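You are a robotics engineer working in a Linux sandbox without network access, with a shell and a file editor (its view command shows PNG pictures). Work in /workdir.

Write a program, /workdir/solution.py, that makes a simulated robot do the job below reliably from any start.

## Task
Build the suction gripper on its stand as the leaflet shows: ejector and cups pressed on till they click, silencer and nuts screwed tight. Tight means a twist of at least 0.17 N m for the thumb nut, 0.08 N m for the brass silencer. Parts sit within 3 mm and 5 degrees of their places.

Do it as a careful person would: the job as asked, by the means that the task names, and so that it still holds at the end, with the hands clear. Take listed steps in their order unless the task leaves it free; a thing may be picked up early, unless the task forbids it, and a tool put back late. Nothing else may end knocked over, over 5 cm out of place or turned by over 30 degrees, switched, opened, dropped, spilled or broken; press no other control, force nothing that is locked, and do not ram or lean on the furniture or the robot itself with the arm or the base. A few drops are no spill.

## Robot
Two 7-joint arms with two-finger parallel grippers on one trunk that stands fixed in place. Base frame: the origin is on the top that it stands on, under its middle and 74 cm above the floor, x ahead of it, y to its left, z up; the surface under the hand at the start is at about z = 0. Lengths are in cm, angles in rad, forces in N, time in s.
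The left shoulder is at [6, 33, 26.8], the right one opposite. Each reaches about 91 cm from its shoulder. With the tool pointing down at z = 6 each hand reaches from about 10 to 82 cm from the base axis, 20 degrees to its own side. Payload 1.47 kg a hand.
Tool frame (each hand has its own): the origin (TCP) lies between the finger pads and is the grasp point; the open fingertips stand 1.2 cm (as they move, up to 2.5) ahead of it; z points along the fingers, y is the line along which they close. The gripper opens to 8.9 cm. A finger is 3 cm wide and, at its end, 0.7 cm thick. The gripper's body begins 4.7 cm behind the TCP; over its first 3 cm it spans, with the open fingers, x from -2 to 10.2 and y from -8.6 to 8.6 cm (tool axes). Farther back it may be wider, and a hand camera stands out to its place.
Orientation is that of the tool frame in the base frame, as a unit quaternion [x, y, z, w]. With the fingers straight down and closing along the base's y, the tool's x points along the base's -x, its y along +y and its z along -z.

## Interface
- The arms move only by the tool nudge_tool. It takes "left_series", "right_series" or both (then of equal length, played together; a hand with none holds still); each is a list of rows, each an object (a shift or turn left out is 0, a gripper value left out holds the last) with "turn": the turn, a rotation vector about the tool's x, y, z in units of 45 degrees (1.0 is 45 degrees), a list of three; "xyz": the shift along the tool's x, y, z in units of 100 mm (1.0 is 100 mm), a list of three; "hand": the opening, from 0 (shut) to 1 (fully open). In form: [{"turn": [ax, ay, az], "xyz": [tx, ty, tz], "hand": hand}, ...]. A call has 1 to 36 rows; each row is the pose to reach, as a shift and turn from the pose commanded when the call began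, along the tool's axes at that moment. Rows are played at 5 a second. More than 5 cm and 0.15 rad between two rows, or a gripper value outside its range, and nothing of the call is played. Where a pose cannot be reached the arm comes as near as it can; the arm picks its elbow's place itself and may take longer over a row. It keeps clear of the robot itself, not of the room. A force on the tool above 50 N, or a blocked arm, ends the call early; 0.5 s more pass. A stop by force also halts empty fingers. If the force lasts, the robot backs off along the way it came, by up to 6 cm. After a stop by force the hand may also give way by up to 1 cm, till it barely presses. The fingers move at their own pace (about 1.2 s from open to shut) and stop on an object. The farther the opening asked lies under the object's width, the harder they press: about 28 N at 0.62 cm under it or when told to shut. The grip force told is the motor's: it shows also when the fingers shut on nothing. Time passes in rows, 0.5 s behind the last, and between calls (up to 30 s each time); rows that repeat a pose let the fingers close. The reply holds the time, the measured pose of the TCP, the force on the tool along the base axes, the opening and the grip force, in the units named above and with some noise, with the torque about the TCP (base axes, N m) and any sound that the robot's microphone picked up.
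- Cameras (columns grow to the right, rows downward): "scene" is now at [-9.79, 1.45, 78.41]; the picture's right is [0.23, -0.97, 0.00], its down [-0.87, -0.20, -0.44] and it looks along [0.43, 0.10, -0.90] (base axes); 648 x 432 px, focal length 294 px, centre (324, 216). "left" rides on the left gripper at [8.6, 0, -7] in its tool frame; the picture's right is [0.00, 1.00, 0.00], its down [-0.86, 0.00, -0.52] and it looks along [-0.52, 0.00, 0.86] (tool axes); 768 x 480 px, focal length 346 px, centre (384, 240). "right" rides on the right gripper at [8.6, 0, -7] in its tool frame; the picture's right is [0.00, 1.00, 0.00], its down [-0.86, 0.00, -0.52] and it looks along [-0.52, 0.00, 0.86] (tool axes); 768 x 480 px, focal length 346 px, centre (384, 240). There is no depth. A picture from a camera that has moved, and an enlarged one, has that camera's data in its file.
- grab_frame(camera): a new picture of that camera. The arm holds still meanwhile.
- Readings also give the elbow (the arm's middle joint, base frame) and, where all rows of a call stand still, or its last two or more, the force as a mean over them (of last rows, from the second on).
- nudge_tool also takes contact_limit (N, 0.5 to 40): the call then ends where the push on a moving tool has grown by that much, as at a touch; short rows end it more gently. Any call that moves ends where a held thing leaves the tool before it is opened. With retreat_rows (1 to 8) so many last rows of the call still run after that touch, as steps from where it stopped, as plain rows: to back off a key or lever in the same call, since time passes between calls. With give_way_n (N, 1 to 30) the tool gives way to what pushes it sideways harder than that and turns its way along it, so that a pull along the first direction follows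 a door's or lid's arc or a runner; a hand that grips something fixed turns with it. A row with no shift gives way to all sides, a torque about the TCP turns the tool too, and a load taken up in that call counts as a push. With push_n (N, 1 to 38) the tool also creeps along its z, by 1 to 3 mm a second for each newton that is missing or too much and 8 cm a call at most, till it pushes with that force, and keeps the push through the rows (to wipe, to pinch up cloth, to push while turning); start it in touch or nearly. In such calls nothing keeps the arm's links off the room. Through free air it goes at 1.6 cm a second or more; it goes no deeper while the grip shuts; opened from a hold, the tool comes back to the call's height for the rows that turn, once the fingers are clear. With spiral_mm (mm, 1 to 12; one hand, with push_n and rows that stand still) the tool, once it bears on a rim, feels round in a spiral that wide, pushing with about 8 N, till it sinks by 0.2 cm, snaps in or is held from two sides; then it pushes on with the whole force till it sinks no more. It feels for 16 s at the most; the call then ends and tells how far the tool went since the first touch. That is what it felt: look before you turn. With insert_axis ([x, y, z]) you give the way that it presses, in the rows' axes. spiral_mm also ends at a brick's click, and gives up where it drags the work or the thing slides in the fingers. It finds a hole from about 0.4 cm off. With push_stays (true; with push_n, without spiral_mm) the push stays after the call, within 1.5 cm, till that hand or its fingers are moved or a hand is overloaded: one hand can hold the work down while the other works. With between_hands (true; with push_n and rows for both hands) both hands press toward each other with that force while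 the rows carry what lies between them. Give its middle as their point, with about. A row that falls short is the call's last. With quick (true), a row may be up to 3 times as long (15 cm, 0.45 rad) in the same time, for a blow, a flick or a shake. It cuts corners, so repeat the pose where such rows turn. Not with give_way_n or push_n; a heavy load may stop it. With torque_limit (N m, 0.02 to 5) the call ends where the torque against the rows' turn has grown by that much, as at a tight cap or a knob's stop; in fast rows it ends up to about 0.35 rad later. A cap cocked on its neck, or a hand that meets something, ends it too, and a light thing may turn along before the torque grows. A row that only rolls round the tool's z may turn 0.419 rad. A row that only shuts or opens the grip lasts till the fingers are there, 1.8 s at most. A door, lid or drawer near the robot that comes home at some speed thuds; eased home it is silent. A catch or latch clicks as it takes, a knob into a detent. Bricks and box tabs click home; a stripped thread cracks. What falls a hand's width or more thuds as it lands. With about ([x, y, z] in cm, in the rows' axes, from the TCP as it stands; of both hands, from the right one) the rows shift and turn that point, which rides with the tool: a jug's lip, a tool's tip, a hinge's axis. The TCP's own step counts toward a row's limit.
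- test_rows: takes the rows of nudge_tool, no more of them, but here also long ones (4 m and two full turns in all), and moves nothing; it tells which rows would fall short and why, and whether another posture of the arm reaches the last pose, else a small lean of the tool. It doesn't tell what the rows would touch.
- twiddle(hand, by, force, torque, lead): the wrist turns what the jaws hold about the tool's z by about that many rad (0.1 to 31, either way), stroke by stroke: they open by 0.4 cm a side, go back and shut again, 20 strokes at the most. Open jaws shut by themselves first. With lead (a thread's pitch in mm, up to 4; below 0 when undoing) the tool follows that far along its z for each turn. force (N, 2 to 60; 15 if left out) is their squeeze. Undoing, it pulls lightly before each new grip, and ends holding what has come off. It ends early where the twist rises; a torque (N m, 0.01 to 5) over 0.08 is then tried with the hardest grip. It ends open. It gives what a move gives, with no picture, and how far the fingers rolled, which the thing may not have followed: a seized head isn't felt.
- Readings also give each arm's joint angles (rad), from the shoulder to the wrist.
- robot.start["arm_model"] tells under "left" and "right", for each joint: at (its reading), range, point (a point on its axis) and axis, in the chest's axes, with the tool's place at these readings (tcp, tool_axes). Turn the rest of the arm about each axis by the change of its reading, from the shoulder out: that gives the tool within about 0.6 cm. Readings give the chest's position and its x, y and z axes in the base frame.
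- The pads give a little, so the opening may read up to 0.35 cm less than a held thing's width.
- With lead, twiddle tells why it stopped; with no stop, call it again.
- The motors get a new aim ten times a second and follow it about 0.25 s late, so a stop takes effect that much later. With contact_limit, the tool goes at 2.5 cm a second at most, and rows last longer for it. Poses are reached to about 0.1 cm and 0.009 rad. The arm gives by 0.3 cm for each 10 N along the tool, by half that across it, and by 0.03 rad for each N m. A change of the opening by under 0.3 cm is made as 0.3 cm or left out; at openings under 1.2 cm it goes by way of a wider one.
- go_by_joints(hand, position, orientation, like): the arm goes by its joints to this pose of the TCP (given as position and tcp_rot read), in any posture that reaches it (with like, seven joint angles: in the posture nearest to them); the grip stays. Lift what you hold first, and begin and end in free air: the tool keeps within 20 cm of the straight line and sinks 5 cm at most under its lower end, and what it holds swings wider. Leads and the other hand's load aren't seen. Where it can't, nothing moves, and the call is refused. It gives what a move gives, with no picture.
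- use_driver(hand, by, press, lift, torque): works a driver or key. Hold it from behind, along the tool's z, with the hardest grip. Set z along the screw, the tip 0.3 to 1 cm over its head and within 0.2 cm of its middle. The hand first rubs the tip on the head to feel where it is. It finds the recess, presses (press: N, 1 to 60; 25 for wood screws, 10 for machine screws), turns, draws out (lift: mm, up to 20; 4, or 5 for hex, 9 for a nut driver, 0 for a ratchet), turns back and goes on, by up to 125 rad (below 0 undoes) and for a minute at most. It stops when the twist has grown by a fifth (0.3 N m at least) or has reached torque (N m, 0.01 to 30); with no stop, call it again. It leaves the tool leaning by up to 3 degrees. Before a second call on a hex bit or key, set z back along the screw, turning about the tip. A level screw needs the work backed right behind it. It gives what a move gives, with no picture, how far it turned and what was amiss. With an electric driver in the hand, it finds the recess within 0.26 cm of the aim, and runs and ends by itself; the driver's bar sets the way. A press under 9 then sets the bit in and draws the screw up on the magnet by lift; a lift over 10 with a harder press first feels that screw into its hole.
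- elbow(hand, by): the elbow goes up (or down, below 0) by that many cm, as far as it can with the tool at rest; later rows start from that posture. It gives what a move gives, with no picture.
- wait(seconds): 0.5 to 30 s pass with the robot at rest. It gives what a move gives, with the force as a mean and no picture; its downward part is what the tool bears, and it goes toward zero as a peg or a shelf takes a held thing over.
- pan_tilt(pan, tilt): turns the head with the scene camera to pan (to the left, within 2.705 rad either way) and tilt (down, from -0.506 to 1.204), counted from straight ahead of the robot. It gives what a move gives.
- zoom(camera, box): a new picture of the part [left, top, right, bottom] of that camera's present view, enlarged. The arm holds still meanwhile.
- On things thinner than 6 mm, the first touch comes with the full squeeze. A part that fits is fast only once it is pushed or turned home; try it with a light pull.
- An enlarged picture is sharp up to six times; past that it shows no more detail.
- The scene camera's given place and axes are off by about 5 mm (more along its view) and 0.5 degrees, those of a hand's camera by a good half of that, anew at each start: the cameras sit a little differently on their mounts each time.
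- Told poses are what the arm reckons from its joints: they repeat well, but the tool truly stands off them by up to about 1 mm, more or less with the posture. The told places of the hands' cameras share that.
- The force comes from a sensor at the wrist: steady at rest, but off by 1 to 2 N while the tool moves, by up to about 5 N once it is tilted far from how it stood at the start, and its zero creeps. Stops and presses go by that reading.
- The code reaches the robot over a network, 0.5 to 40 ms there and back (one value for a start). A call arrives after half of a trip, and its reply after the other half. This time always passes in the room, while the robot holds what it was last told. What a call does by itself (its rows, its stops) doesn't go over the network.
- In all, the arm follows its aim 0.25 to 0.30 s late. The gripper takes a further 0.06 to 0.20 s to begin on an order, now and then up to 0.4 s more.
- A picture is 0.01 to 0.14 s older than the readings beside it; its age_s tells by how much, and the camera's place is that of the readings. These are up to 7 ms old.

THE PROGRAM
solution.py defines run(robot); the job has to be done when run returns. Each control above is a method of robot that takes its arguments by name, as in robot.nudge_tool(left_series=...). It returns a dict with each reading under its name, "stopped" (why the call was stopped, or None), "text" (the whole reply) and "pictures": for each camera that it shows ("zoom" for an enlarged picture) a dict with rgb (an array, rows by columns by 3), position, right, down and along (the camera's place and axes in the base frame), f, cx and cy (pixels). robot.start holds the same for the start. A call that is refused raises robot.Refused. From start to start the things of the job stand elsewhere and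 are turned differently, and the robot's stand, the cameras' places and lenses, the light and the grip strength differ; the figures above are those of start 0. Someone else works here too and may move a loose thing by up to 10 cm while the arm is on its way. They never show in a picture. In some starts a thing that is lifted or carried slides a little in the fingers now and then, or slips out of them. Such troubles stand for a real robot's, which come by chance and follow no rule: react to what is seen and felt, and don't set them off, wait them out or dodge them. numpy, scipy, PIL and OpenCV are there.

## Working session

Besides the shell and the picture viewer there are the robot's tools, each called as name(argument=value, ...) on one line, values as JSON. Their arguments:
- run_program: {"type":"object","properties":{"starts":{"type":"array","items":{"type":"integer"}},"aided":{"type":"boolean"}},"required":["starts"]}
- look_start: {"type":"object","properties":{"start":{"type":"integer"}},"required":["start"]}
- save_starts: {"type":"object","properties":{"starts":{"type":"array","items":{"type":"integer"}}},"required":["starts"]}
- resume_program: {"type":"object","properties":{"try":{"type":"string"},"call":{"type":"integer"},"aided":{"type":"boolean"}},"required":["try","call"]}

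Start 0 reads:
time_s: 0.0
left_position: [36.67, 40.77, 30.75]
left_tcp_rot: [0.0, 1.0, 0.0, 0.0]
left_force: [0.0, 0.0, 0.0]
left_torque: [0.0, 0.0, 0.0]
left_finger_gap: 8.88
left_finger_force: 0.0
left_joint angles: [-0.682, -0.597, 0.328, 2.318, 0.185, 1.398, 2.702]
left_elbow: [-2.5, 23.9, 53.8]
right_position: [38.91, 4.7, 29.47]
right_tcp_rot: [0.001, 1.0, 0.0, 0.0]
right_force: [0.0, 0.0, 0.0]
right_torque: [0.0, 0.0, 0.0]
right_finger_gap: 8.88
right_finger_force: 0.1
right_joint angles: [0.775, 0.073, 0.084, 1.763, -0.007, 1.306, -2.283]
right_elbow: [11.0, -27.5, 55.59]
chest position: [-0.0, -0.01, 26.81]
chest axes: [[1.0, -0.0004, 0.0], [0.0004, 1.0, 0.0], [0.0, 0.0, 1.0]]
head pan, tilt: [0.229, 1.114]
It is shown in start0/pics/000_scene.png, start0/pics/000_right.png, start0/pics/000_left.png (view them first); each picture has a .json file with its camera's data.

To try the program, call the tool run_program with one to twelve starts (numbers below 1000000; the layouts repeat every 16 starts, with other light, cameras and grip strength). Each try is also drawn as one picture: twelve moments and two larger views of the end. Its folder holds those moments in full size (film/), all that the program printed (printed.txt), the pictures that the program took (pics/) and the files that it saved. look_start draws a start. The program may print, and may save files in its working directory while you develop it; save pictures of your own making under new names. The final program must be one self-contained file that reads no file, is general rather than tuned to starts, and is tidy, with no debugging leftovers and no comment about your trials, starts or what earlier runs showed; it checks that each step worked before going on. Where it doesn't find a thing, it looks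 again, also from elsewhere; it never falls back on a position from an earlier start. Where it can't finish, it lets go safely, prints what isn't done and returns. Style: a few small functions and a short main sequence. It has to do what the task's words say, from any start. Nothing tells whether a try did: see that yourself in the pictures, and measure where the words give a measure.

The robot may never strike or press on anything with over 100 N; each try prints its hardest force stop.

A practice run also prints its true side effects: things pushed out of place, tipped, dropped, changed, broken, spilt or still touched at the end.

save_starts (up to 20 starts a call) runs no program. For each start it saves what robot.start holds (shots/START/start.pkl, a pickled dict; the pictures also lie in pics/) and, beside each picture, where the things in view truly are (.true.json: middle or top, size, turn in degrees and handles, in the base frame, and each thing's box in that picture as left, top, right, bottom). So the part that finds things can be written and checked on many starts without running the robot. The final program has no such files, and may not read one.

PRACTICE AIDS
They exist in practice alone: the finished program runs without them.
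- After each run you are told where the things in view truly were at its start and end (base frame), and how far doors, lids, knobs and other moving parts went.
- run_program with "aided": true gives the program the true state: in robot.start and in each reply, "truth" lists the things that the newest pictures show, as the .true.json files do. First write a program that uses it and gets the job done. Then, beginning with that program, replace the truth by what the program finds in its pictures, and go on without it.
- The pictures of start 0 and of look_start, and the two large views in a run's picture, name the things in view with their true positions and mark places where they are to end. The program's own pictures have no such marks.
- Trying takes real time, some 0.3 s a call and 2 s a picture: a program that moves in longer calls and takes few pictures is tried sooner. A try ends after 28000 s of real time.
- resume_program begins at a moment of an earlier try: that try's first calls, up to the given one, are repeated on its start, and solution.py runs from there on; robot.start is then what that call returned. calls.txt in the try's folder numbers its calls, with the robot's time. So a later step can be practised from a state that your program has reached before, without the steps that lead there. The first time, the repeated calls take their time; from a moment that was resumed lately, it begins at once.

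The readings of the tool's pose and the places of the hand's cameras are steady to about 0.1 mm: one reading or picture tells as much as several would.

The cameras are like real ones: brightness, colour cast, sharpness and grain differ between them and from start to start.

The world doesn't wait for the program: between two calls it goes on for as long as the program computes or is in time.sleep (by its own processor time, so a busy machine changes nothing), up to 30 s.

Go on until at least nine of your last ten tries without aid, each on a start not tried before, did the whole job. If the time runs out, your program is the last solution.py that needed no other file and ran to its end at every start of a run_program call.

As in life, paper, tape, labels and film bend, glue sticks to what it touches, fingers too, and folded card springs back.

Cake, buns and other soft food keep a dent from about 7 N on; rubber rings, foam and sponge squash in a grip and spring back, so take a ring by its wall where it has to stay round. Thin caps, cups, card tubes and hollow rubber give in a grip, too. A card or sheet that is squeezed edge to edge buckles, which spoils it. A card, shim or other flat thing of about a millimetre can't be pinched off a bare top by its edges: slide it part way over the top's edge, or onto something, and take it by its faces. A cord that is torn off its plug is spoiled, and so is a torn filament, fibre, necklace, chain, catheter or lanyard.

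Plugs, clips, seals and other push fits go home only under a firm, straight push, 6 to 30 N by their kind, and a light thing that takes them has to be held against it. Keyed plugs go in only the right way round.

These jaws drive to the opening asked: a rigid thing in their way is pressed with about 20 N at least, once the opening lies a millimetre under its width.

```bash
cd /workdir; ls -laR . | head -50; cat start0/pics/*.json; nproc; free -g; python3 -c "import cv2, scipy, numpy; print(cv2.__version__, scipy.__version__, numpy.__version__)"
```

```text
.:
total 16
drwxr-xr-x  4 agent agent 4096 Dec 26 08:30 .
drwxr-xr-x 22 root  root  4096 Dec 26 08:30 ..
drwxr-xr-x  2 agent agent 4096 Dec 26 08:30 pics
drwxr-xr-x  3 agent agent 4096 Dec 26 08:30 start0

./pics:
total 8
drwxr-xr-x 2 agent agent 4096 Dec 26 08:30 .
drwxr-xr-x 4 agent agent 4096 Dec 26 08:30 ..

./start0:
total 12
drwxr-xr-x 3 agent agent 4096 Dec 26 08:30 .
drwxr-xr-x 4 agent agent 4096 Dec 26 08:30 ..
drwxr-xr-x 2 agent agent 4096 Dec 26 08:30 pics

./start0/pics:
total 1492
drwxr-xr-x 2 agent agent   4096 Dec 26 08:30 .
drwxr-xr-x 3 agent agent   4096 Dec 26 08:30 ..
-rw-r--r-- 1 agent agent    192 Jan  1  1970 000_left.json
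-rw-r--r-- 1 agent agent 548232 Jan  1  1970 000_left.png
-rw-r--r-- 1 agent agent    190 Jan  1  1970 000_right.json
-rw-r--r-- 1 agent agent 568019 Jan  1  1970 000_right.png
-rw-r--r-- 1 agent agent    192 Jan  1  1970 000_scene.json
-rw-r--r-- 1 agent agent 388959 Jan  1  1970 000_scene.png
{"position": [27.99, 40.73, 37.76], "right": [-0.0011, 1.0, 0.0007], "down": [0.8555, 0.0007, 0.5178], "along": [0.5178, 0.0011, -0.8555], "f": 346.3, "cx": 384.0, "cy": 240.0, "age_s": 0.113}{"position": [30.32, 4.76, 36.52], "right": [-0.0002, 1.0, 0.0008], "down": [0.8555, -0.0003, 0.518], "along": [0.518, 0.0007, -0.8555], "f": 346.3, "cx": 384.0, "cy": 240.0, "age_s": 0.114}{"position": [-9.79, 1.45, 78.41], "right": [0.2258, -0.9742, 0.0], "down": [-0.8739, -0.2025, -0.442], "along": [0.4305, 0.0998, -0.897], "f": 294.3, "cx": 324.0, "cy": 216.0, "age_s": 0.112}2
               total        used        free      shared  buff/cache   available
Mem:               3           0           3           0           0           3
Swap:              0           0           0
4.12.0 1.16.1 2.3.5
```

View /workdir/start0/pics/000_scene.png

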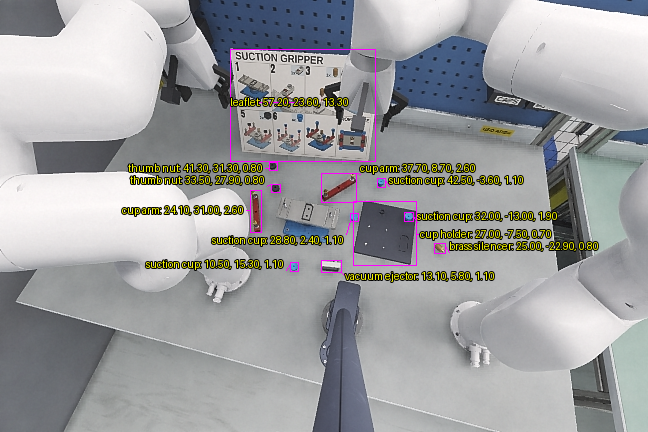

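View /workdir/start0/pics/000_right.png

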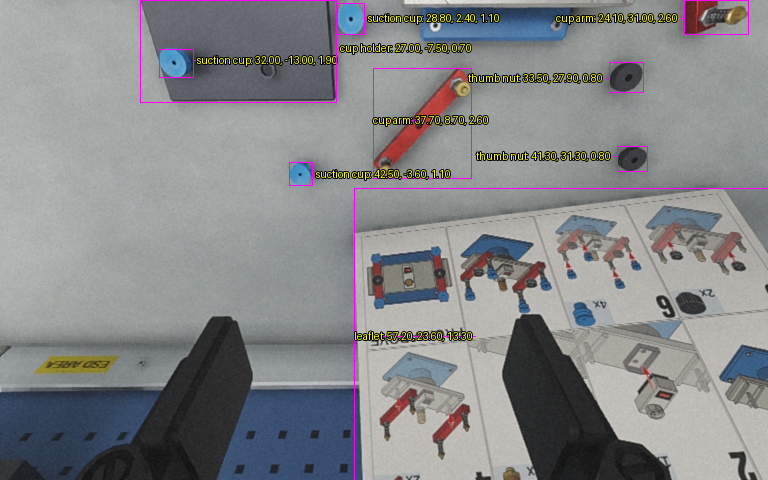

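View /workdir/start0/pics/000_left.png

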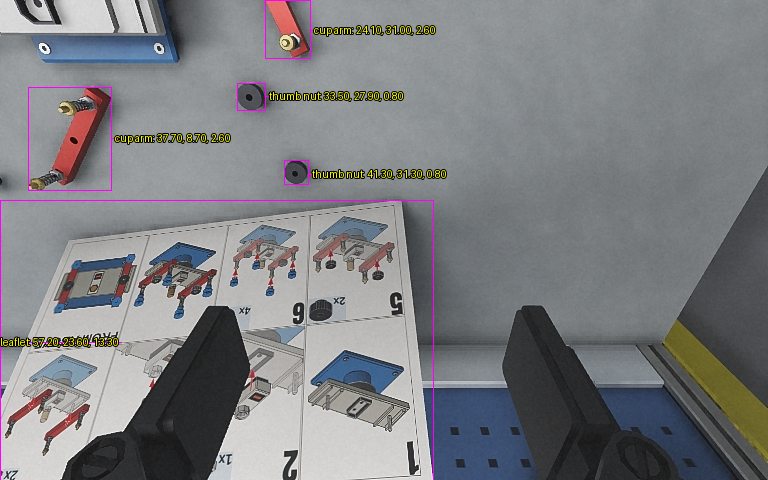

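save_starts(starts=[0,1,2,3,4,5,6,7,8,9,10,11,12,13,14,15])

```text
shots/0: start.pkl, pics/000_scene.true.json, pics/000_right.true.json, pics/000_left.true.json
shots/1: start.pkl, pics/000_scene.true.json, pics/000_right.true.json, pics/000_left.true.json
shots/2: start.pkl, pics/000_scene.true.json, pics/000_right.true.json, pics/000_left.true.json
shots/3: start.pkl, pics/000_scene.true.json, pics/000_right.true.json, pics/000_left.true.json
shots/4: start.pkl, pics/000_scene.true.json, pics/000_right.true.json, pics/000_left.true.json
shots/5: start.pkl, pics/000_scene.true.json, pics/000_right.true.json, pics/000_left.true.json
shots/6: start.pkl, pics/000_scene.true.json, pics/000_right.true.json, pics/000_left.true.json
shots/7: start.pkl, pics/000_scene.true.json, pics/000_right.true.json, pics/000_left.true.json
shots/8: start.pkl, pics/000_scene.true.json, pics/000_right.true.json, pics/000_left.true.json
shots/9: start.pkl, pics/000_scene.true.json, pics/000_right.true.json, pics/000_left.true.json
shots/10: start.pkl, pics/000_scene.true.json, pics/000_right.true.json, pics/000_left.true.json
shots/11: start.pkl, pics/000_scene.true.json, pics/000_right.true.json, pics/000_left.true.json
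shots/12: start.pkl, pics/000_scene.true.json, pics/000_right.true.json, pics/000_left.true.json
shots/13: start.pkl, pics/000_scene.true.json, pics/000_right.true.json, pics/000_left.true.json
shots/14: start.pkl, pics/000_scene.true.json, pics/000_right.true.json, pics/000_left.true.json
shots/15: start.pkl, pics/000_scene.true.json, pics/000_right.true.json, pics/000_left.true.json
```

look_start(start=1)

```text
time_s: 0.0
left_position: [43.12, 16.77, 29.29]
left_tcp_rot: [0.001, 1.0, 0.0, 0.0]
left_force: [0.0, 0.0, 0.0]
left_torque: [0.0, 0.0, 0.0]
left_finger_gap: 8.9
left_finger_force: 0.1
left_joint angles: [0.689, -0.257, -0.248, 2.114, -0.065, 1.279, -2.674]
left_elbow: [4.89, 35.6, 56.41]
right_position: [34.74, -18.06, 34.89]
right_tcp_rot: [0.001, 1.0, 0.0, 0.0]
right_force: [0.0, 0.0, 0.0]
right_torque: [0.0, 0.0, 0.0]
right_finger_gap: 8.9
right_finger_force: 0.1
right_joint angles: [1.089, -0.59, -0.435, 2.169, -0.236, 1.52, -2.407]
right_elbow: [2.2, -45.0, 53.79]
chest position: [-0.01, 0.01, 26.78]
chest axes: [[1.0, -0.0004, 0.0], [0.0004, 1.0, 0.0], [0.0, 0.0, 1.0]]
head pan, tilt: [-0.197, 1.065]
pictures: runs/002_start1/pics/000_scene.png, runs/002_start1/pics/000_right.png, runs/002_start1/pics/000_left.png
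```

```bash
cd /workdir; for f in shots/0/pics/*.true.json; do echo $f; python3 -c "
import json,sys
for t in json.load(open('$f')): print(t)"; done; python3 -c "
import pickle
d=pickle.load(open('shots/0/start.pkl','rb'))
for k,v in d.items():
    if k!='pictures': print(k, ':', v)
print({k:{a:(b if a!='rgb' else b.shape) for a,b in v.items()} for k,v in d['pictures'].items()})
"
```

```text
shots/0/pics/000_left.true.json
time_s
things
shots/0/pics/000_right.true.json
time_s
things
shots/0/pics/000_scene.true.json
time_s
things
stopped : None
text : time_s: 0.0
left_position: [36.67, 40.77, 30.75]
left_tcp_rot: [0.0, 1.0, 0.0, 0.0]
left_force: [0.0, 0.0, 0.0]
left_torque: [0.0, 0.0, 0.0]
left_finger_gap: 8.88
left_finger_force: 0.0
left_joint angles: [-0.682, -0.597, 0.328, 2.318, 0.185, 1.398, 2.702]
left_elbow: [-2.5, 23.9, 53.8]
right_position: [38.91, 4.7, 29.47]
right_tcp_rot: [0.001, 1.0, 0.0, 0.0]
right_force: [0.0, 0.0, 0.0]
right_torque: [0.0, 0.0, 0.0]
right_finger_gap: 8.88
right_finger_force: 0.1
right_joint angles: [0.775, 0.073, 0.084, 1.763, -0.007, 1.306, -2.283]
right_elbow: [11.0, -27.5, 55.59]
chest position: [-0.0, -0.01, 26.81]
chest axes: [[1.0, -0.0004, 0.0], [0.0004, 1.0, 0.0], [0.0, 0.0, 1.0]]
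head pan, tilt: [0.229, 1.114]
time_s : 0.0
left_position : [36.67, 40.77, 30.75]
left_tcp_rot : [0.0, 1.0, 0.0, 0.0]
left_force : [0.0, 0.0, 0.0]
left_torque : [0.0, 0.0, 0.0]
left_finger_gap : 8.88
left_finger_force : 0.0
left_joint angles : [-0.682, -0.597, 0.328, 2.318, 0.185, 1.398, 2.702]
left_elbow : [-2.5, 23.9, 53.8]
right_position : [38.91, 4.7, 29.47]
right_tcp_rot : [0.001, 1.0, 0.0, 0.0]
right_force : [0.0, 0.0, 0.0]
right_torque : [0.0, 0.0, 0.0]
right_finger_gap : 8.88
right_finger_force : 0.1
right_joint angles : [0.775, 0.073, 0.084, 1.763, -0.007, 1.306, -2.283]
right_elbow : [11.0, -27.5, 55.59]
chest position : [-0.0, -0.01, 26.81]
chest axes : [[1.0, -0.0004, 0.0], [0.0004, 1.0, 0.0], [0.0, 0.0, 1.0]]
head pan, tilt : [0.229, 1.114]
arm_model : {'left': {'at': [-0.6826, -0.5969, 0.3276, 2.31797, 0.185, 1.39818, 2.70107], 'range': [[-3.05433, 3.05433], [-2.02458, 2.05949], [-3.05433, 3.05433], [-0.05236, 3.15905], [-3.05433, 3.05433], [-1.65806, 3.10669], [-3.05433, 3.05433]], 'point': [[6.0, 33.0, 0.0], [6.0, 33.0, 0.0], [-6.78, 22.61, 24.24], [-2.52, 23.9, 27.03], [29.79, 37.55, 28.65], [29.79, 37.55, 28.65], [36.66, 40.79, 18.96]], 'axis': [[0.0, 0.0, -1.0], [-0.6307, 0.776, 0.0], [0.4361, 0.3545, -0.8271], [-0.3906, 0.9026, 0.1809], [-0.8911, -0.4201, 0.1717], [-0.4265, 0.9045, -0.0004], [-0.0003, 0.0003, 1.0]], 'slides': [False, False, False, False, False, False, False], 'tcp': [36.67, 40.79, 3.98], 'tool_axes': [[-1.0, 0.0, -0.0003], [0.0, 1.0, -0.0003], [0.0003, -0.0003, -1.0]]}, 'right': {'at': [0.77423, 0.0733, 0.08308, 1.76278, -0.00663, 1.30568, -2.28219], 'range': [[-3.05433, 3.05433], [-2.02458, 2.05949], [-3.05433, 3.05433], [-0.05236, 3.15905], [-3.05433, 3.05433], [-1.65806, 3.10669], [-3.05433, 3.05433]], 'point': [[6.0, -33.0, 0.0],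 [6.0, -33.0, 0.0], [7.54, -31.5, 29.22], [10.96, -27.54, 28.84], [33.93, -1.02, 27.35], [33.93, -1.02, 27.35], [38.9, 4.74, 17.65]], 'axis': [[0.0, 0.0, 1.0], [-0.6991, 0.715, 0.0], [0.0524, 0.0512, 0.9973], [-0.7558, 0.6548, 0.0061], [0.6307, 0.7305, -0.262], [-0.757, 0.6535, -0.0003], [0.0003, -0.0001, -1.0]], 'slides': [False, False, False, False, False, False, False], 'tcp': [38.9, 4.73, 2.67], 'tool_axes': [[-1.0, 0.0007, -0.0003], [0.0007, 1.0, -0.0001], [0.0003, -0.0001, -1.0]]}}
{'scene': {'position': array([-9.79,  1.45, 78.41]), 'right': array([ 0.2258, -0.9742,  0.    ]), 'down': array([-0.8739, -0.2025, -0.442 ]), 'along': array([ 0.4305,  0.0998, -0.897 ]), 'f': 294.3, 'cx': 324.0, 'cy': 216.0, 'age_s': 0.112, 'rgb': (432, 648, 3)}, 'right': {'position': array([30.32,  4.76, 36.52]), 'right': array([-2.e-04,  1.e+00,  8.e-04]), 'down': array([ 8.555e-01, -3.000e-04,  5.180e-01]), 'along': array([ 5.180e-01,  7.000e-04, -8.555e-01]), 'f': 346.3, 'cx': 384.0, 'cy': 240.0, 'age_s': 0.114, 'rgb': (480, 768, 3)}, 'left': {'position': array([27.99, 40.73, 37.76]), 'right': array([-1.1e-03,  1.0e+00,  7.0e-04]), 'down': array([8.555e-01, 7.000e-04, 5.178e-01]), 'along': array([ 0.5178,  0.0011, -0.8555]), 'f': 346.3, 'cx': 384.0, 'cy': 240.0, 'age_s': 0.113, 'rgb': (480, 768, 3)}}
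```

View /workdir/runs/002_start1/pics/000_scene.png

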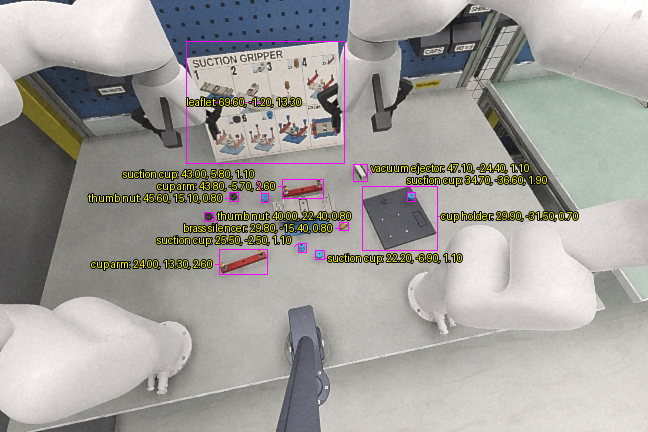

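```bash
cd /workdir; for s in 0 1 2 3; do echo == $s; python3 -c "
import json,sys
for t in json.load(open('shots/$s/pics/000_scene.true.json'))['things']: print(t)"; done
python3 -c "
from PIL import Image
for k in range(2):
  W=Image.new('RGB',(648*3,432*3))
  for i in range(9):
    s=k*8+i
    if s>15: break
    W.paste(Image.open(f'shots/{s}/pics/000_scene.png'),((i%3)*648,(i//3)*432))
  W.save(f'pics/m{k}.png')
"
```

```text
== 0
{'name': 'cup arm', 'centre': [37.7, 8.7, 2.6], 'size': [1.6, 12.2, 5.1], 'yaw': -132.0, 'tilt': 0, 'foot_top_z': [0.0, 5.1], 'box': [321, 173, 356, 202]}
{'name': 'cup arm', 'centre': [24.1, 31.0, 2.6], 'size': [1.6, 12.2, 5.1], 'yaw': -68.0, 'tilt': 0, 'foot_top_z': [0.0, 5.1], 'box': [250, 190, 261, 232]}
{'name': 'thumb nut', 'centre': [33.5, 27.9, 0.8], 'size': [2.4, 2.4, 1.5], 'yaw': -10.0, 'tilt': 0, 'foot_top_z': [0.0, 1.5], 'box': [271, 184, 280, 192]}
{'name': 'suction cup', 'centre': [32.0, -13.0, 1.9], 'size': [2.2, 2.2, 2.2], 'yaw': -66.0, 'tilt': 0, 'foot_top_z': [0.8, 3.0], 'box': [404, 212, 413, 221]}
{'name': 'suction cup', 'centre': [10.5, 15.3, 1.1], 'size': [2.2, 2.2, 2.2], 'yaw': 26.0, 'tilt': 0, 'foot_top_z': [0.0, 2.2], 'box': [290, 262, 298, 271]}
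{'name': 'thumb nut', 'centre': [41.3, 31.3, 0.8], 'size': [2.4, 2.4, 1.5], 'yaw': -90.0, 'tilt': 0, 'foot_top_z': [0.0, 1.5], 'box': [269, 162, 277, 170]}
{'name': 'suction cup', 'centre': [28.8, 2.4, 1.1], 'size': [2.2, 2.2, 2.2], 'yaw': 91.0, 'tilt': 0, 'foot_top_z': [0.0, 2.2], 'box': [350, 213, 358, 221]}
{'name': 'suction cup', 'centre': [42.5, -3.6, 1.1], 'size': [2.2, 2.2, 2.2], 'yaw': -107.0, 'tilt': 0, 'foot_top_z': [0.0, 2.2], 'box': [377, 178, 385, 187]}
{'name': 'vacuum ejector', 'centre': [13.1, 5.8, 1.1], 'size': [2.2, 5.2, 2.7], 'yaw': -116.0, 'tilt': 90, 'foot_top_z': [0.0, 2.2], 'box': [321, 260, 341, 272]}
{'name': 'brass silencer', 'centre': [25.0, -22.9, 0.8], 'size': [1.8, 1.6, 2.8], 'yaw': 144.0, 'tilt': 90, 'foot_top_z': [0.0, 1.6], 'box': [434, 243, 445, 253]}
{'name': 'leaflet', 'centre': [57.2, 23.6, 13.3], 'size': [42.0, 19.3, 26.5], 'yaw': -82.0, 'tilt': 0, 'foot_top_z': [0.0, 26.5], 'box': [230, 49, 375, 161]}
{'name': 'cup holder', 'centre': [27.0, -7.5, 0.7], 'size': [16.0, 17.0, 1.4], 'yaw': -90.0, 'tilt': 0, 'foot_top_z': [0.0, 1.4], 'box': [353, 201, 416, 265]}
== 1
{'name': 'cup arm', 'centre': [43.8, -5.7, 2.6], 'size': [1.6, 12.2, 5.1], 'yaw': 2.0, 'tilt': 0, 'foot_top_z': [0.0, 5.1], 'box': [282, 179, 323, 198]}
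{'name': 'cup arm', 'centre': [24.0, 13.3, 2.6], 'size': [1.6, 12.2, 5.1], 'yaw': -170.0, 'tilt': 0, 'foot_top_z': [0.0, 5.1], 'box': [219, 249, 267, 274]}
{'name': 'thumb nut', 'centre': [45.6, 15.1, 0.8], 'size': [2.4, 2.4, 1.5], 'yaw': 72.0, 'tilt': 0, 'foot_top_z': [0.0, 1.5], 'box': [229, 192, 238, 201]}
{'name': 'suction cup', 'centre': [22.2, -6.9, 1.1], 'size': [2.2, 2.2, 2.2], 'yaw': 110.0, 'tilt': 0, 'foot_top_z': [0.0, 2.2], 'box': [315, 250, 324, 259]}
{'name': 'suction cup', 'centre': [43.0, 5.8, 1.1], 'size': [2.2, 2.2, 2.2], 'yaw': -15.0, 'tilt': 0, 'foot_top_z': [0.0, 2.2], 'box': [261, 193, 268, 202]}
{'name': 'thumb nut', 'centre': [40.0, 22.4, 0.8], 'size': [2.4, 2.4, 1.5], 'yaw': -94.0, 'tilt': 0, 'foot_top_z': [0.0, 1.5], 'box': [204, 212, 213, 221]}
{'name': 'suction cup', 'centre': [25.5, -2.5, 1.1], 'size': [2.2, 2.2, 2.2], 'yaw': -68.0, 'tilt': 180, 'foot_top_z': [0.0, 2.2], 'box': [298, 243, 306, 252]}
{'name': 'suction cup', 'centre': [34.7, -36.6, 1.9], 'size': [2.2, 2.2, 2.2], 'yaw': -120.0, 'tilt': 0, 'foot_top_z': [0.8, 3.0], 'box': [407, 192, 415, 201]}
{'name': 'vacuum ejector', 'centre': [47.1, -24.4, 1.1], 'size': [2.2, 5.2, 2.7], 'yaw': -23.0, 'tilt': 90, 'foot_top_z': [0.0, 2.2], 'box': [353, 164, 367, 181]}
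{'name': 'brass silencer', 'centre': [29.8, -15.4, 0.8], 'size': [1.8, 1.6, 2.8], 'yaw': -150.0, 'tilt': 90, 'foot_top_z': [0.0, 1.6], 'box': [339, 222, 348, 230]}
{'name': 'cup holder', 'centre': [29.9, -31.5, 0.7], 'size': [16.0, 17.0, 1.4], 'yaw': -83.0, 'tilt': 0, 'foot_top_z': [0.0, 1.4], 'box': [362, 186, 437, 250]}
{'name': 'leaflet', 'centre': [69.6, -1.2, 13.3], 'size': [42.0, 19.3, 26.5], 'yaw': -90.0, 'tilt': 0, 'foot_top_z': [0.0, 26.5], 'box': [186, 41, 344, 163]}
== 2
{'name': 'cup arm', 'centre': [30.7, 26.0, 2.6], 'size': [1.6, 12.2, 5.1], 'yaw': 70.0, 'tilt': 0, 'foot_top_z': [0.0, 5.1], 'box': [234, 182, 261, 222]}
{'name': 'cup arm', 'centre': [31.0, 41.1, 2.6], 'size': [1.6, 12.2, 5.1], 'yaw': -11.0, 'tilt': 0, 'foot_top_z': [0.0, 5.1], 'box': [176, 188, 219, 208]}
{'name': 'thumb nut', 'centre': [12.4, 11.9, 0.8], 'size': [2.4, 2.4, 1.5], 'yaw': -72.0, 'tilt': 0, 'foot_top_z': [0.0, 1.5], 'box': [283, 262, 293, 271]}
{'name': 'suction cup', 'centre': [18.2, 9.3, 1.1], 'size': [2.2, 2.2, 2.2], 'yaw': -89.0, 'tilt': 0, 'foot_top_z': [0.0, 2.2], 'box': [296, 241, 304, 250]}
{'name': 'suction cup', 'centre': [43.9, 15.7, 1.1], 'size': [2.2, 2.2, 2.2], 'yaw': 29.0, 'tilt': 0, 'foot_top_z': [0.0, 2.2], 'box': [285, 163, 292, 172]}
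{'name': 'thumb nut', 'centre': [17.4, 22.2, 0.8], 'size': [2.4, 2.4, 1.5], 'yaw': 91.0, 'tilt': 0, 'foot_top_z': [0.0, 1.5], 'box': [248, 242, 258, 251]}
{'name': 'suction cup', 'centre': [11.9, -16.3, 1.9], 'size': [2.2, 2.2, 2.2], 'yaw': 85.0, 'tilt': 0, 'foot_top_z': [0.8, 3.0], 'box': [391, 270, 400, 279]}
{'name': 'suction cup', 'centre': [38.1, 0.6, 1.1], 'size': [2.2, 2.2, 2.2], 'yaw': -45.0, 'tilt': 0, 'foot_top_z': [0.0, 2.2], 'box': [332, 182, 340, 191]}
{'name': 'vacuum ejector', 'centre': [31.2, -29.8, 1.1], 'size': [2.2, 5.2, 2.7], 'yaw': -80.0, 'tilt': 90, 'foot_top_z': [0.0, 2.2], 'box': [431, 205, 448, 222]}
{'name': 'brass silencer', 'centre': [24.7, 12.4, 1.8], 'size': [1.8, 1.6, 2.8], 'yaw': 41.0, 'tilt': 90, 'foot_top_z': [1.0, 2.6], 'box': [287, 219, 297, 227]}
{'name': 'cup holder', 'centre': [20.9, -12.7, 0.7], 'size': [16.0, 17.0, 1.4], 'yaw': -100.0, 'tilt': 0, 'foot_top_z': [0.0, 1.4], 'box': [346, 211, 412, 280]}
{'name': 'leaflet', 'centre': [61.2, 9.1, 13.3], 'size': [42.0, 19.3, 26.5], 'yaw': -99.0, 'tilt': 0, 'foot_top_z': [0.0, 26.5], 'box': [242, 35, 393, 163]}
== 3
{'name': 'cup arm', 'centre': [14.1, 22.0, 2.6], 'size': [1.6, 12.2, 5.1], 'yaw': 122.0, 'tilt': 0, 'foot_top_z': [0.0, 5.1], 'box': [243, 235, 266, 277]}
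{'name': 'cup arm', 'centre': [25.1, 33.8, 2.6], 'size': [1.6, 12.2, 5.1], 'yaw': 36.0, 'tilt': 0, 'foot_top_z': [0.0, 5.1], 'box': [200, 203, 243, 230]}
{'name': 'thumb nut', 'centre': [49.2, 13.3, 0.8], 'size': [2.4, 2.4, 1.5], 'yaw': -166.0, 'tilt': 0, 'foot_top_z': [0.0, 1.5], 'box': [295, 154, 303, 161]}
{'name': 'suction cup', 'centre': [36.3, -22.6, 1.1], 'size': [2.2, 2.2, 2.2], 'yaw': -118.0, 'tilt': 0, 'foot_top_z': [0.0, 2.2], 'box': [405, 193, 413, 201]}
{'name': 'suction cup', 'centre': [42.0, -15.4, 1.9], 'size': [2.2, 2.2, 2.2], 'yaw': 78.0, 'tilt': 0, 'foot_top_z': [0.8, 3.0], 'box': [382, 175, 390, 183]}
{'name': 'thumb nut', 'centre': [49.0, 23.8, 0.8], 'size': [2.4, 2.4, 1.5], 'yaw': -83.0, 'tilt': 0, 'foot_top_z': [0.0, 1.5], 'box': [264, 152, 272, 160]}
{'name': 'suction cup', 'centre': [12.6, -8.3, 1.1], 'size': [2.2, 2.2, 2.2], 'yaw': -11.0, 'tilt': 0, 'foot_top_z': [0.0, 2.2], 'box': [358, 264, 366, 272]}
{'name': 'suction cup', 'centre': [20.1, 6.2, 1.1], 'size': [2.2, 2.2, 2.2], 'yaw': -87.0, 'tilt': 0, 'foot_top_z': [0.0, 2.2], 'box': [308, 235, 316, 243]}
{'name': 'vacuum ejector', 'centre': [35.3, 0.0, 1.9], 'size': [2.2, 5.2, 2.7], 'yaw': 69.0, 'tilt': 90, 'foot_top_z': [0.8, 3.0], 'box': [332, 186, 342, 203]}
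{'name': 'brass silencer', 'centre': [42.2, 4.0, 0.8], 'size': [1.8, 1.6, 2.8], 'yaw': -12.0, 'tilt': 90, 'foot_top_z': [0.0, 1.6], 'box': [321, 174, 330, 180]}
{'name': 'leaflet', 'centre': [66.9, 22.9, 13.3], 'size': [42.0, 19.3, 26.5], 'yaw': -98.0, 'tilt': 0, 'foot_top_z': [0.0, 26.5], 'box': [205, 34, 342, 148]}
{'name': 'cup holder', 'centre': [37.0, -7.5, 0.7], 'size': [16.0, 17.0, 1.4], 'yaw': -90.0, 'tilt': 0, 'foot_top_z': [0.0, 1.4], 'box': [333, 170, 386, 220]}
```

View /workdir/pics/m0.png

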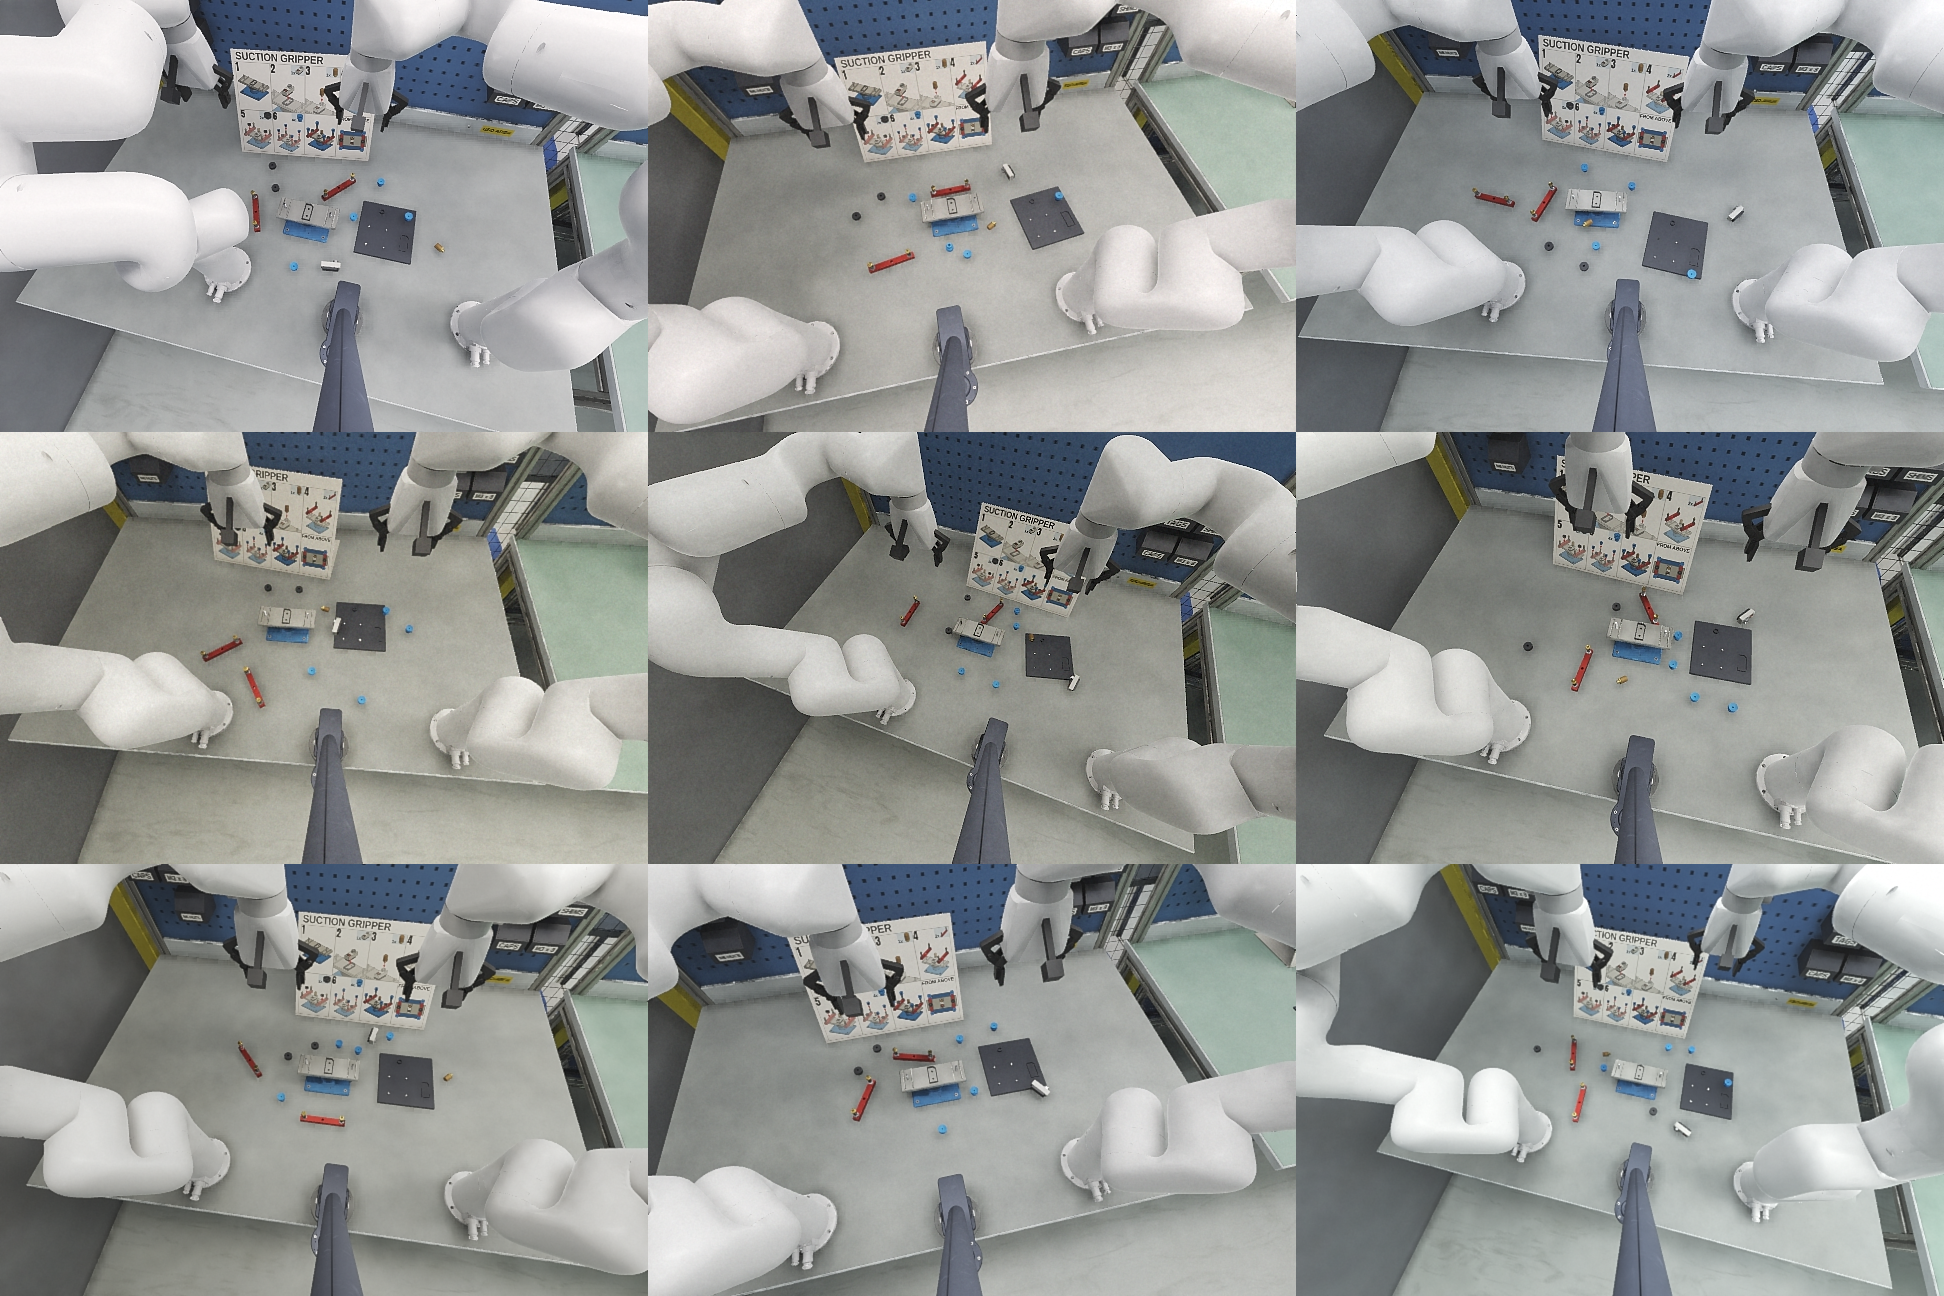

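View /workdir/pics/m1.png

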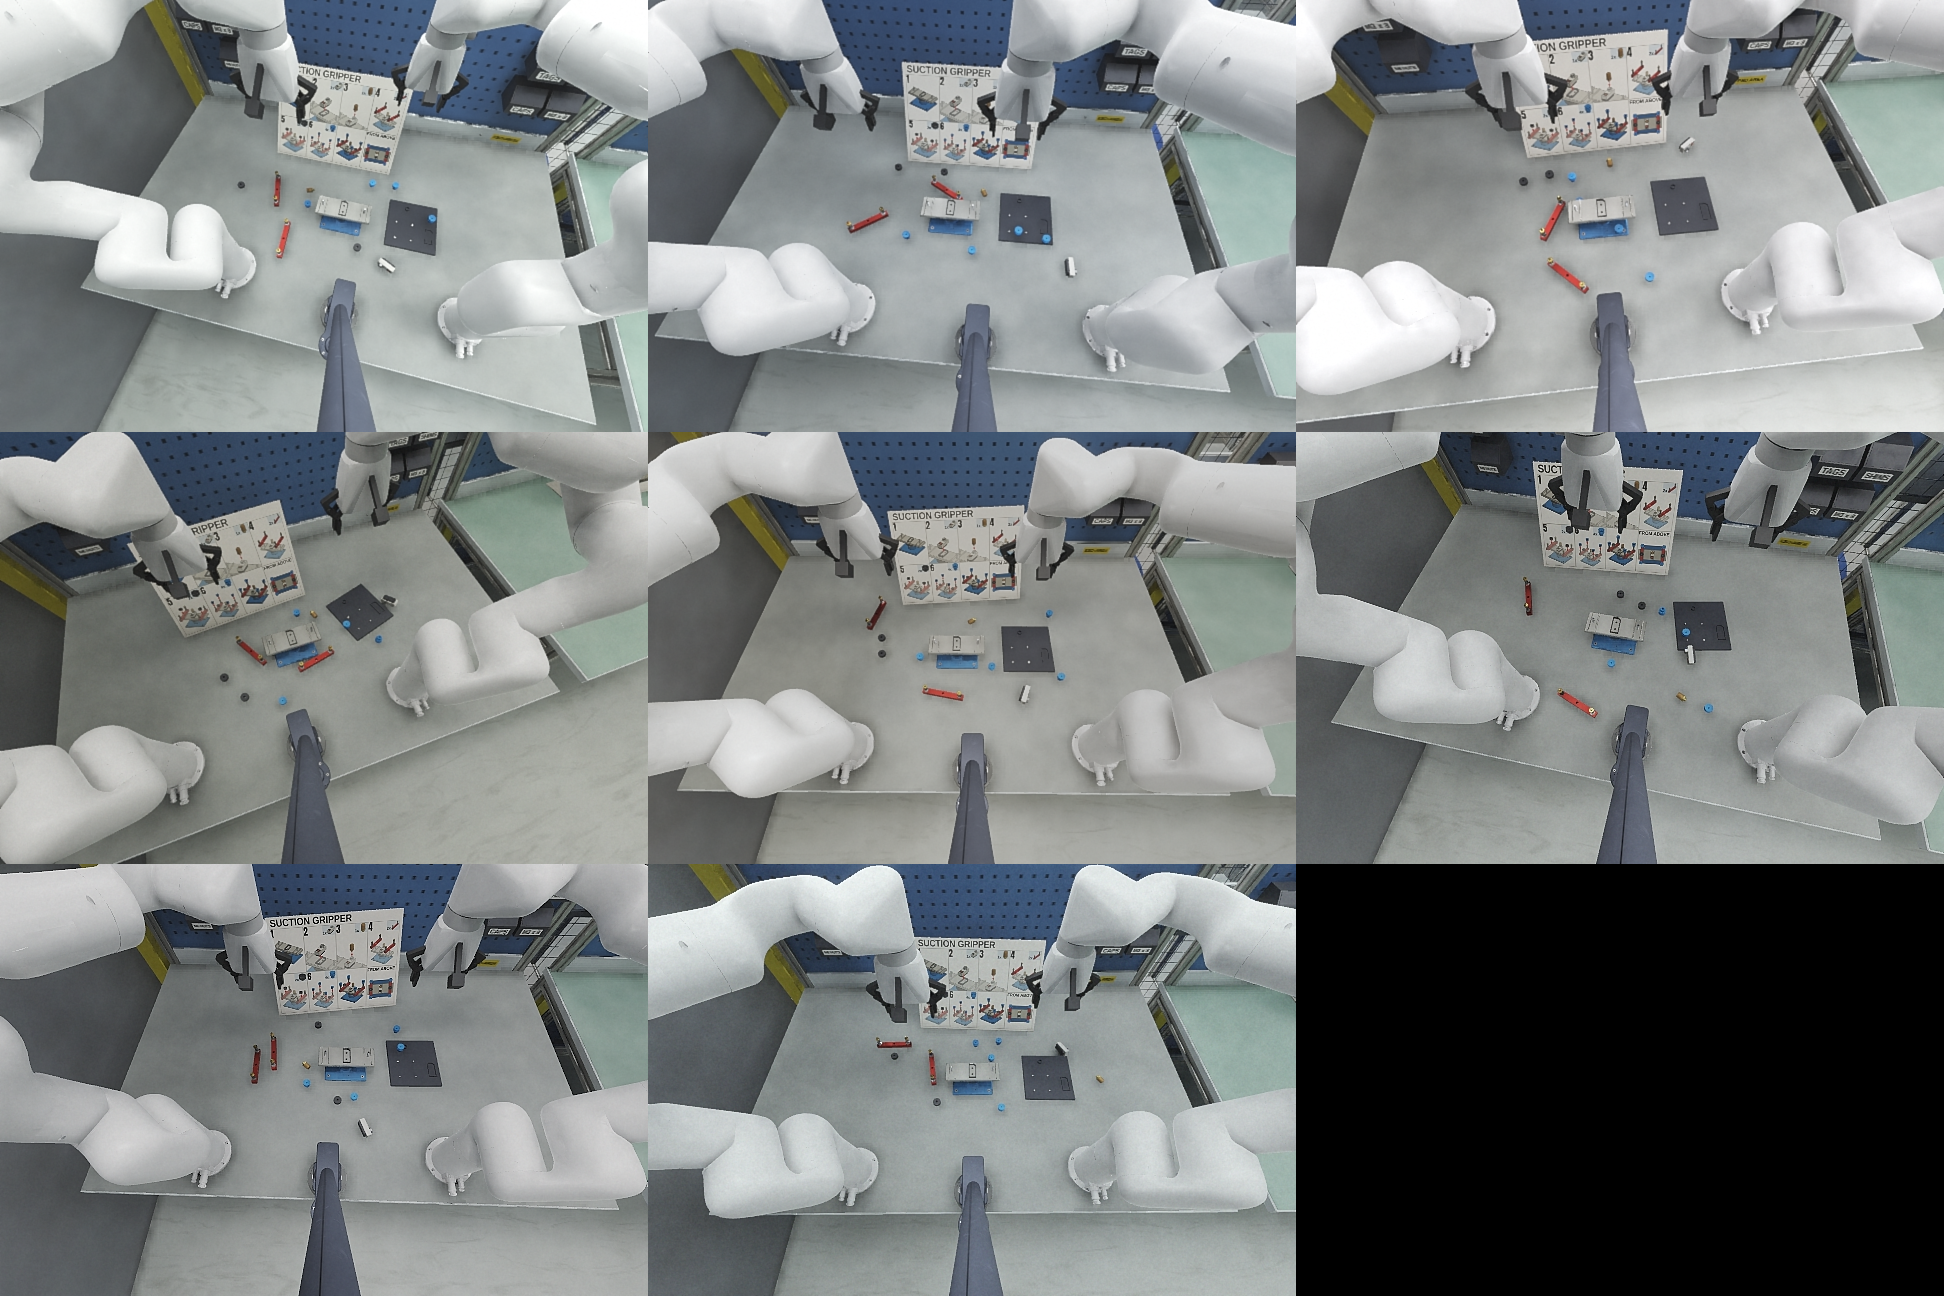

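```bash
cd /workdir; python3 -c "
import json,sys
for s in range(16):
    T={}
    for c in ['scene','left','right']:
        for t in json.load(open(f'shots/{s}/pics/000_{c}.true.json'))['things']: T[tuple(t['centre'])]=t
    print('==',s, len(T))
    L=sorted(T.values(), key=lambda t:t['name'])
    print(' | '.join(f\"{t['name'].split()[-1][:4]} {t['centre'][0]:.0f},{t['centre'][1]:.0f},{t['centre'][2]} y{t['yaw']:.0f}\"+(f\" T{t['tilt']}\" if t['tilt'] else '') for t in L))
"
cat > solution.py <<'E'
import numpy as np
from PIL import Image
def run(robot):
    r=robot.nudge_tool(right_series=[{"xyz":[0,-0.4*(i+1),0]} for i in range(8)])
    print(r['text'])
    print(r.keys(), r['pictures'].keys())
    r=robot.zoom(camera='scene', box=[225,45,385,165])
    print(r['text'])
    r=robot.zoom(camera='scene', box=[228,55,308,115])
    r=robot.zoom(camera='scene', box=[298,55,378,115])
    r=robot.zoom(camera='scene', box=[228,100,308,160])
    r=robot.zoom(camera='scene', box=[298,105,378,165])
    r=robot.zoom(camera='scene', box=[260,180,368,252])
    r=robot.zoom(camera='scene', box=[345,195,453,267])
    print({k:(v if k!='rgb' else v.shape) for k,v in r['pictures']['zoom'].items()})
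E
```

```text
== 0 12
sile 25,-23,0.8 y144 T90 | arm 38,9,2.6 y-132 | arm 24,31,2.6 y-68 | hold 27,-8,0.7 y-90 | leaf 57,24,13.3 y-82 | cup 32,-13,1.9 y-66 | cup 10,15,1.1 y26 | cup 29,2,1.1 y91 | cup 42,-4,1.1 y-107 | nut 34,28,0.8 y-10 | nut 41,31,0.8 y-90 | ejec 13,6,1.1 y-116 T90
== 1 12
sile 30,-15,0.8 y-150 T90 | arm 44,-6,2.6 y2 | arm 24,13,2.6 y-170 | hold 30,-32,0.7 y-83 | leaf 70,-1,13.3 y-90 | cup 22,-7,1.1 y110 | cup 43,6,1.1 y-15 | cup 26,-2,1.1 y-68 T180 | cup 35,-37,1.9 y-120 | nut 46,15,0.8 y72 | nut 40,22,0.8 y-94 | ejec 47,-24,1.1 y-23 T90
== 2 12
sile 25,12,1.8 y41 T90 | arm 31,26,2.6 y70 | arm 31,41,2.6 y-11 | hold 21,-13,0.7 y-100 | leaf 61,9,13.3 y-99 | cup 18,9,1.1 y-89 | cup 44,16,1.1 y29 | cup 12,-16,1.9 y85 | cup 38,1,1.1 y-45 | nut 12,12,0.8 y-72 | nut 17,22,0.8 y91 | ejec 31,-30,1.1 y-80 T90
== 3 12
sile 42,4,0.8 y-12 T90 | arm 14,22,2.6 y122 | arm 25,34,2.6 y36 | hold 37,-8,0.7 y-90 | leaf 67,23,13.3 y-98 | cup 36,-23,1.1 y-118 | cup 42,-15,1.9 y78 | cup 13,-8,1.1 y-11 | cup 20,6,1.1 y-87 | nut 49,13,0.8 y-166 | nut 49,24,0.8 y-83 | ejec 35,0,1.9 y69 T90
== 4 12
sile 41,-3,1.6 y113 T90 | arm 48,14,2.6 y-111 | arm 37,43,2.6 y87 | hold 37,-10,0.7 y-76 | leaf 66,6,13.3 y-93 | cup 51,5,1.1 y-162 | cup 44,4,1.1 y7 | cup 21,16,1.1 y-21 | cup 20,4,1.1 y-35 | nut 51,25,0.8 y67 | nut 34,26,0.8 y20 | ejec 29,-19,1.6 y-166 T84
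== 5 12
sile 23,7,0.8 y37 T90 | arm 46,4,2.6 y119 | arm 24,18,2.6 y84 | hold 37,-18,0.7 y-90 | leaf 66,15,13.3 y-96 | cup 21,-21,1.1 y-158 | cup 22,-11,1.1 y82 | cup 30,-5,1.1 y91 | cup 39,-5,1.1 y113 | nut 28,34,0.8 y-175 | nut 45,14,0.8 y129 | ejec 49,-24,1.1 y104 T90
== 6 12
sile 39,-30,0.8 y-136 T90 | arm 21,5,2.6 y180 | arm 37,29,2.6 y-48 | hold 37,-18,0.7 y-90 | leaf 66,-2,13.3 y-91 | cup 26,17,1.1 y-129 | cup 45,-3,1.1 y104 | cup 46,3,1.1 y120 | cup 52,-12,1.1 y54 | nut 45,10,0.8 y-126 | nut 40,18,0.8 y-97 | ejec 51,-7,1.1 y133 T90
== 7 12
sile 39,-7,0.8 y96 T90 | arm 45,4,2.6 y164 | arm 34,19,2.6 y-115 | hold 37,-22,0.7 y-90 | leaf 66,9,13.3 y-89 | cup 49,-10,1.1 y65 | cup 21,-0,1.1 y-9 | cup 30,-10,1.1 y54 | cup 51,-21,1.1 y52 | nut 44,20,0.8 y56 | nut 51,15,0.8 y-176 | ejec 28,-28,1.7 y180 T81
== 8 12
sile 38,18,0.8 y-162 T90 | arm 35,29,2.6 y-75 | arm 18,21,2.6 y-86 | hold 32,-18,0.7 y-90 | leaf 60,13,13.3 y-91 | cup 35,-23,1.9 y128 | cup 32,17,1.1 y-106 | cup 45,-3,1.1 y159 | cup 46,-11,1.1 y-121 | nut 20,-2,0.8 y29 | nut 34,42,0.8 y79 | ejec 17,-11,1.1 y29 T90
== 9 12
sile 45,1,0.8 y-65 T90 | arm 44,13,2.6 y148 | arm 31,35,2.6 y35 | hold 37,-12,0.7 y-90 | leaf 66,7,13.3 y-90 | cup 29,-18,1.9 y27 | cup 27,22,1.1 y86 | cup 24,3,1.1 y68 | cup 31,-10,1.9 y-147 | nut 52,14,0.8 y-69 | nut 52,30,0.8 y43 | ejec 22,-25,1.1 y146 T90
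== 10 12
sile 48,-4,0.8 y-87 T90 | arm 31,13,2.6 y-116 | arm 15,10,2.6 y-43 | hold 32,-22,0.7 y-90 | leaf 63,-0,13.3 y-88 | cup 34,6,2.1 y-38 | cup 43,8,1.1 y124 | cup 12,-10,1.1 y-125 | cup 26,-4,2.1 y-60 | nut 45,14,0.8 y89 | nut 44,21,0.8 y-119 | ejec 52,-28,1.1 y94 T90
== 11 12
sile 39,-15,0.8 y-71 T90 | arm 32,8,2.6 y121 | arm 23,-10,2.6 y-167 | hold 35,-30,0.7 y-72 | leaf 56,7,13.3 y-85 | cup 23,-31,1.1 y116 T180 | cup 41,-10,1.1 y-49 | cup 14,3,1.1 y-32 | cup 31,-23,1.9 y7 | nut 27,18,0.8 y-158 | nut 19,13,0.8 y-150 | ejec 35,-41,1.2 y-56 T168
== 12 12
sile 48,0,0.8 y-149 T90 | arm 21,9,2.6 y-11 | arm 50,34,2.6 y75 | hold 37,-18,0.7 y-90 | leaf 66,5,13.3 y-86 | cup 30,-6,1.1 y-120 | cup 33,17,1.1 y-9 | cup 26,-27,1.1 y-84 | cup 50,-26,1.1 y-26 | nut 40,30,0.8 y-157 | nut 34,29,0.8 y-60 | ejec 21,-16,1.1 y124 T90
== 13 12
sile 14,-12,0.8 y153 T90 | arm 7,16,2.6 y-21 | arm 38,40,2.6 y-70 | hold 38,-15,0.7 y-79 | leaf 63,19,13.3 y-84 | cup 41,-3,1.1 y-79 T180 | cup 13,-19,1.1 y69 | cup 34,-10,1.9 y143 | cup 20,9,1.1 y-162 | nut 44,11,0.8 y45 | nut 42,4,0.8 y-45 | ejec 27,-12,1.6 y-169 T90
== 14 12
sile 34,8,0.8 y-41 T90 | arm 34,24,2.6 y-87 | arm 39,18,2.6 y97 | hold 37,-27,0.7 y-89 | leaf 67,-1,13.3 y-82 | cup 24,-8,1.1 y174 | cup 28,7,1.1 y-131 | cup 41,-23,1.9 y-58 | cup 49,-22,1.1 y-140 | nut 23,-3,0.8 y150 | nut 50,4,0.8 y59 | ejec 14,-11,1.1 y168 T90
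== 15 12
sile 35,-42,0.8 y-56 T90 | arm 39,14,2.6 y-82 | arm 50,28,2.6 y-179 | hold 36,-25,0.7 y-91 | leaf 66,-2,13.3 y-93 | cup 50,-10,1.1 y25 | cup 50,-1,1.1 y-81 | cup 24,-9,1.1 y155 | cup 43,-6,1.1 y128 | nut 27,11,0.8 y14 | nut 44,27,0.8 y135 | ejec 47,-32,1.5 y-1 T94
```

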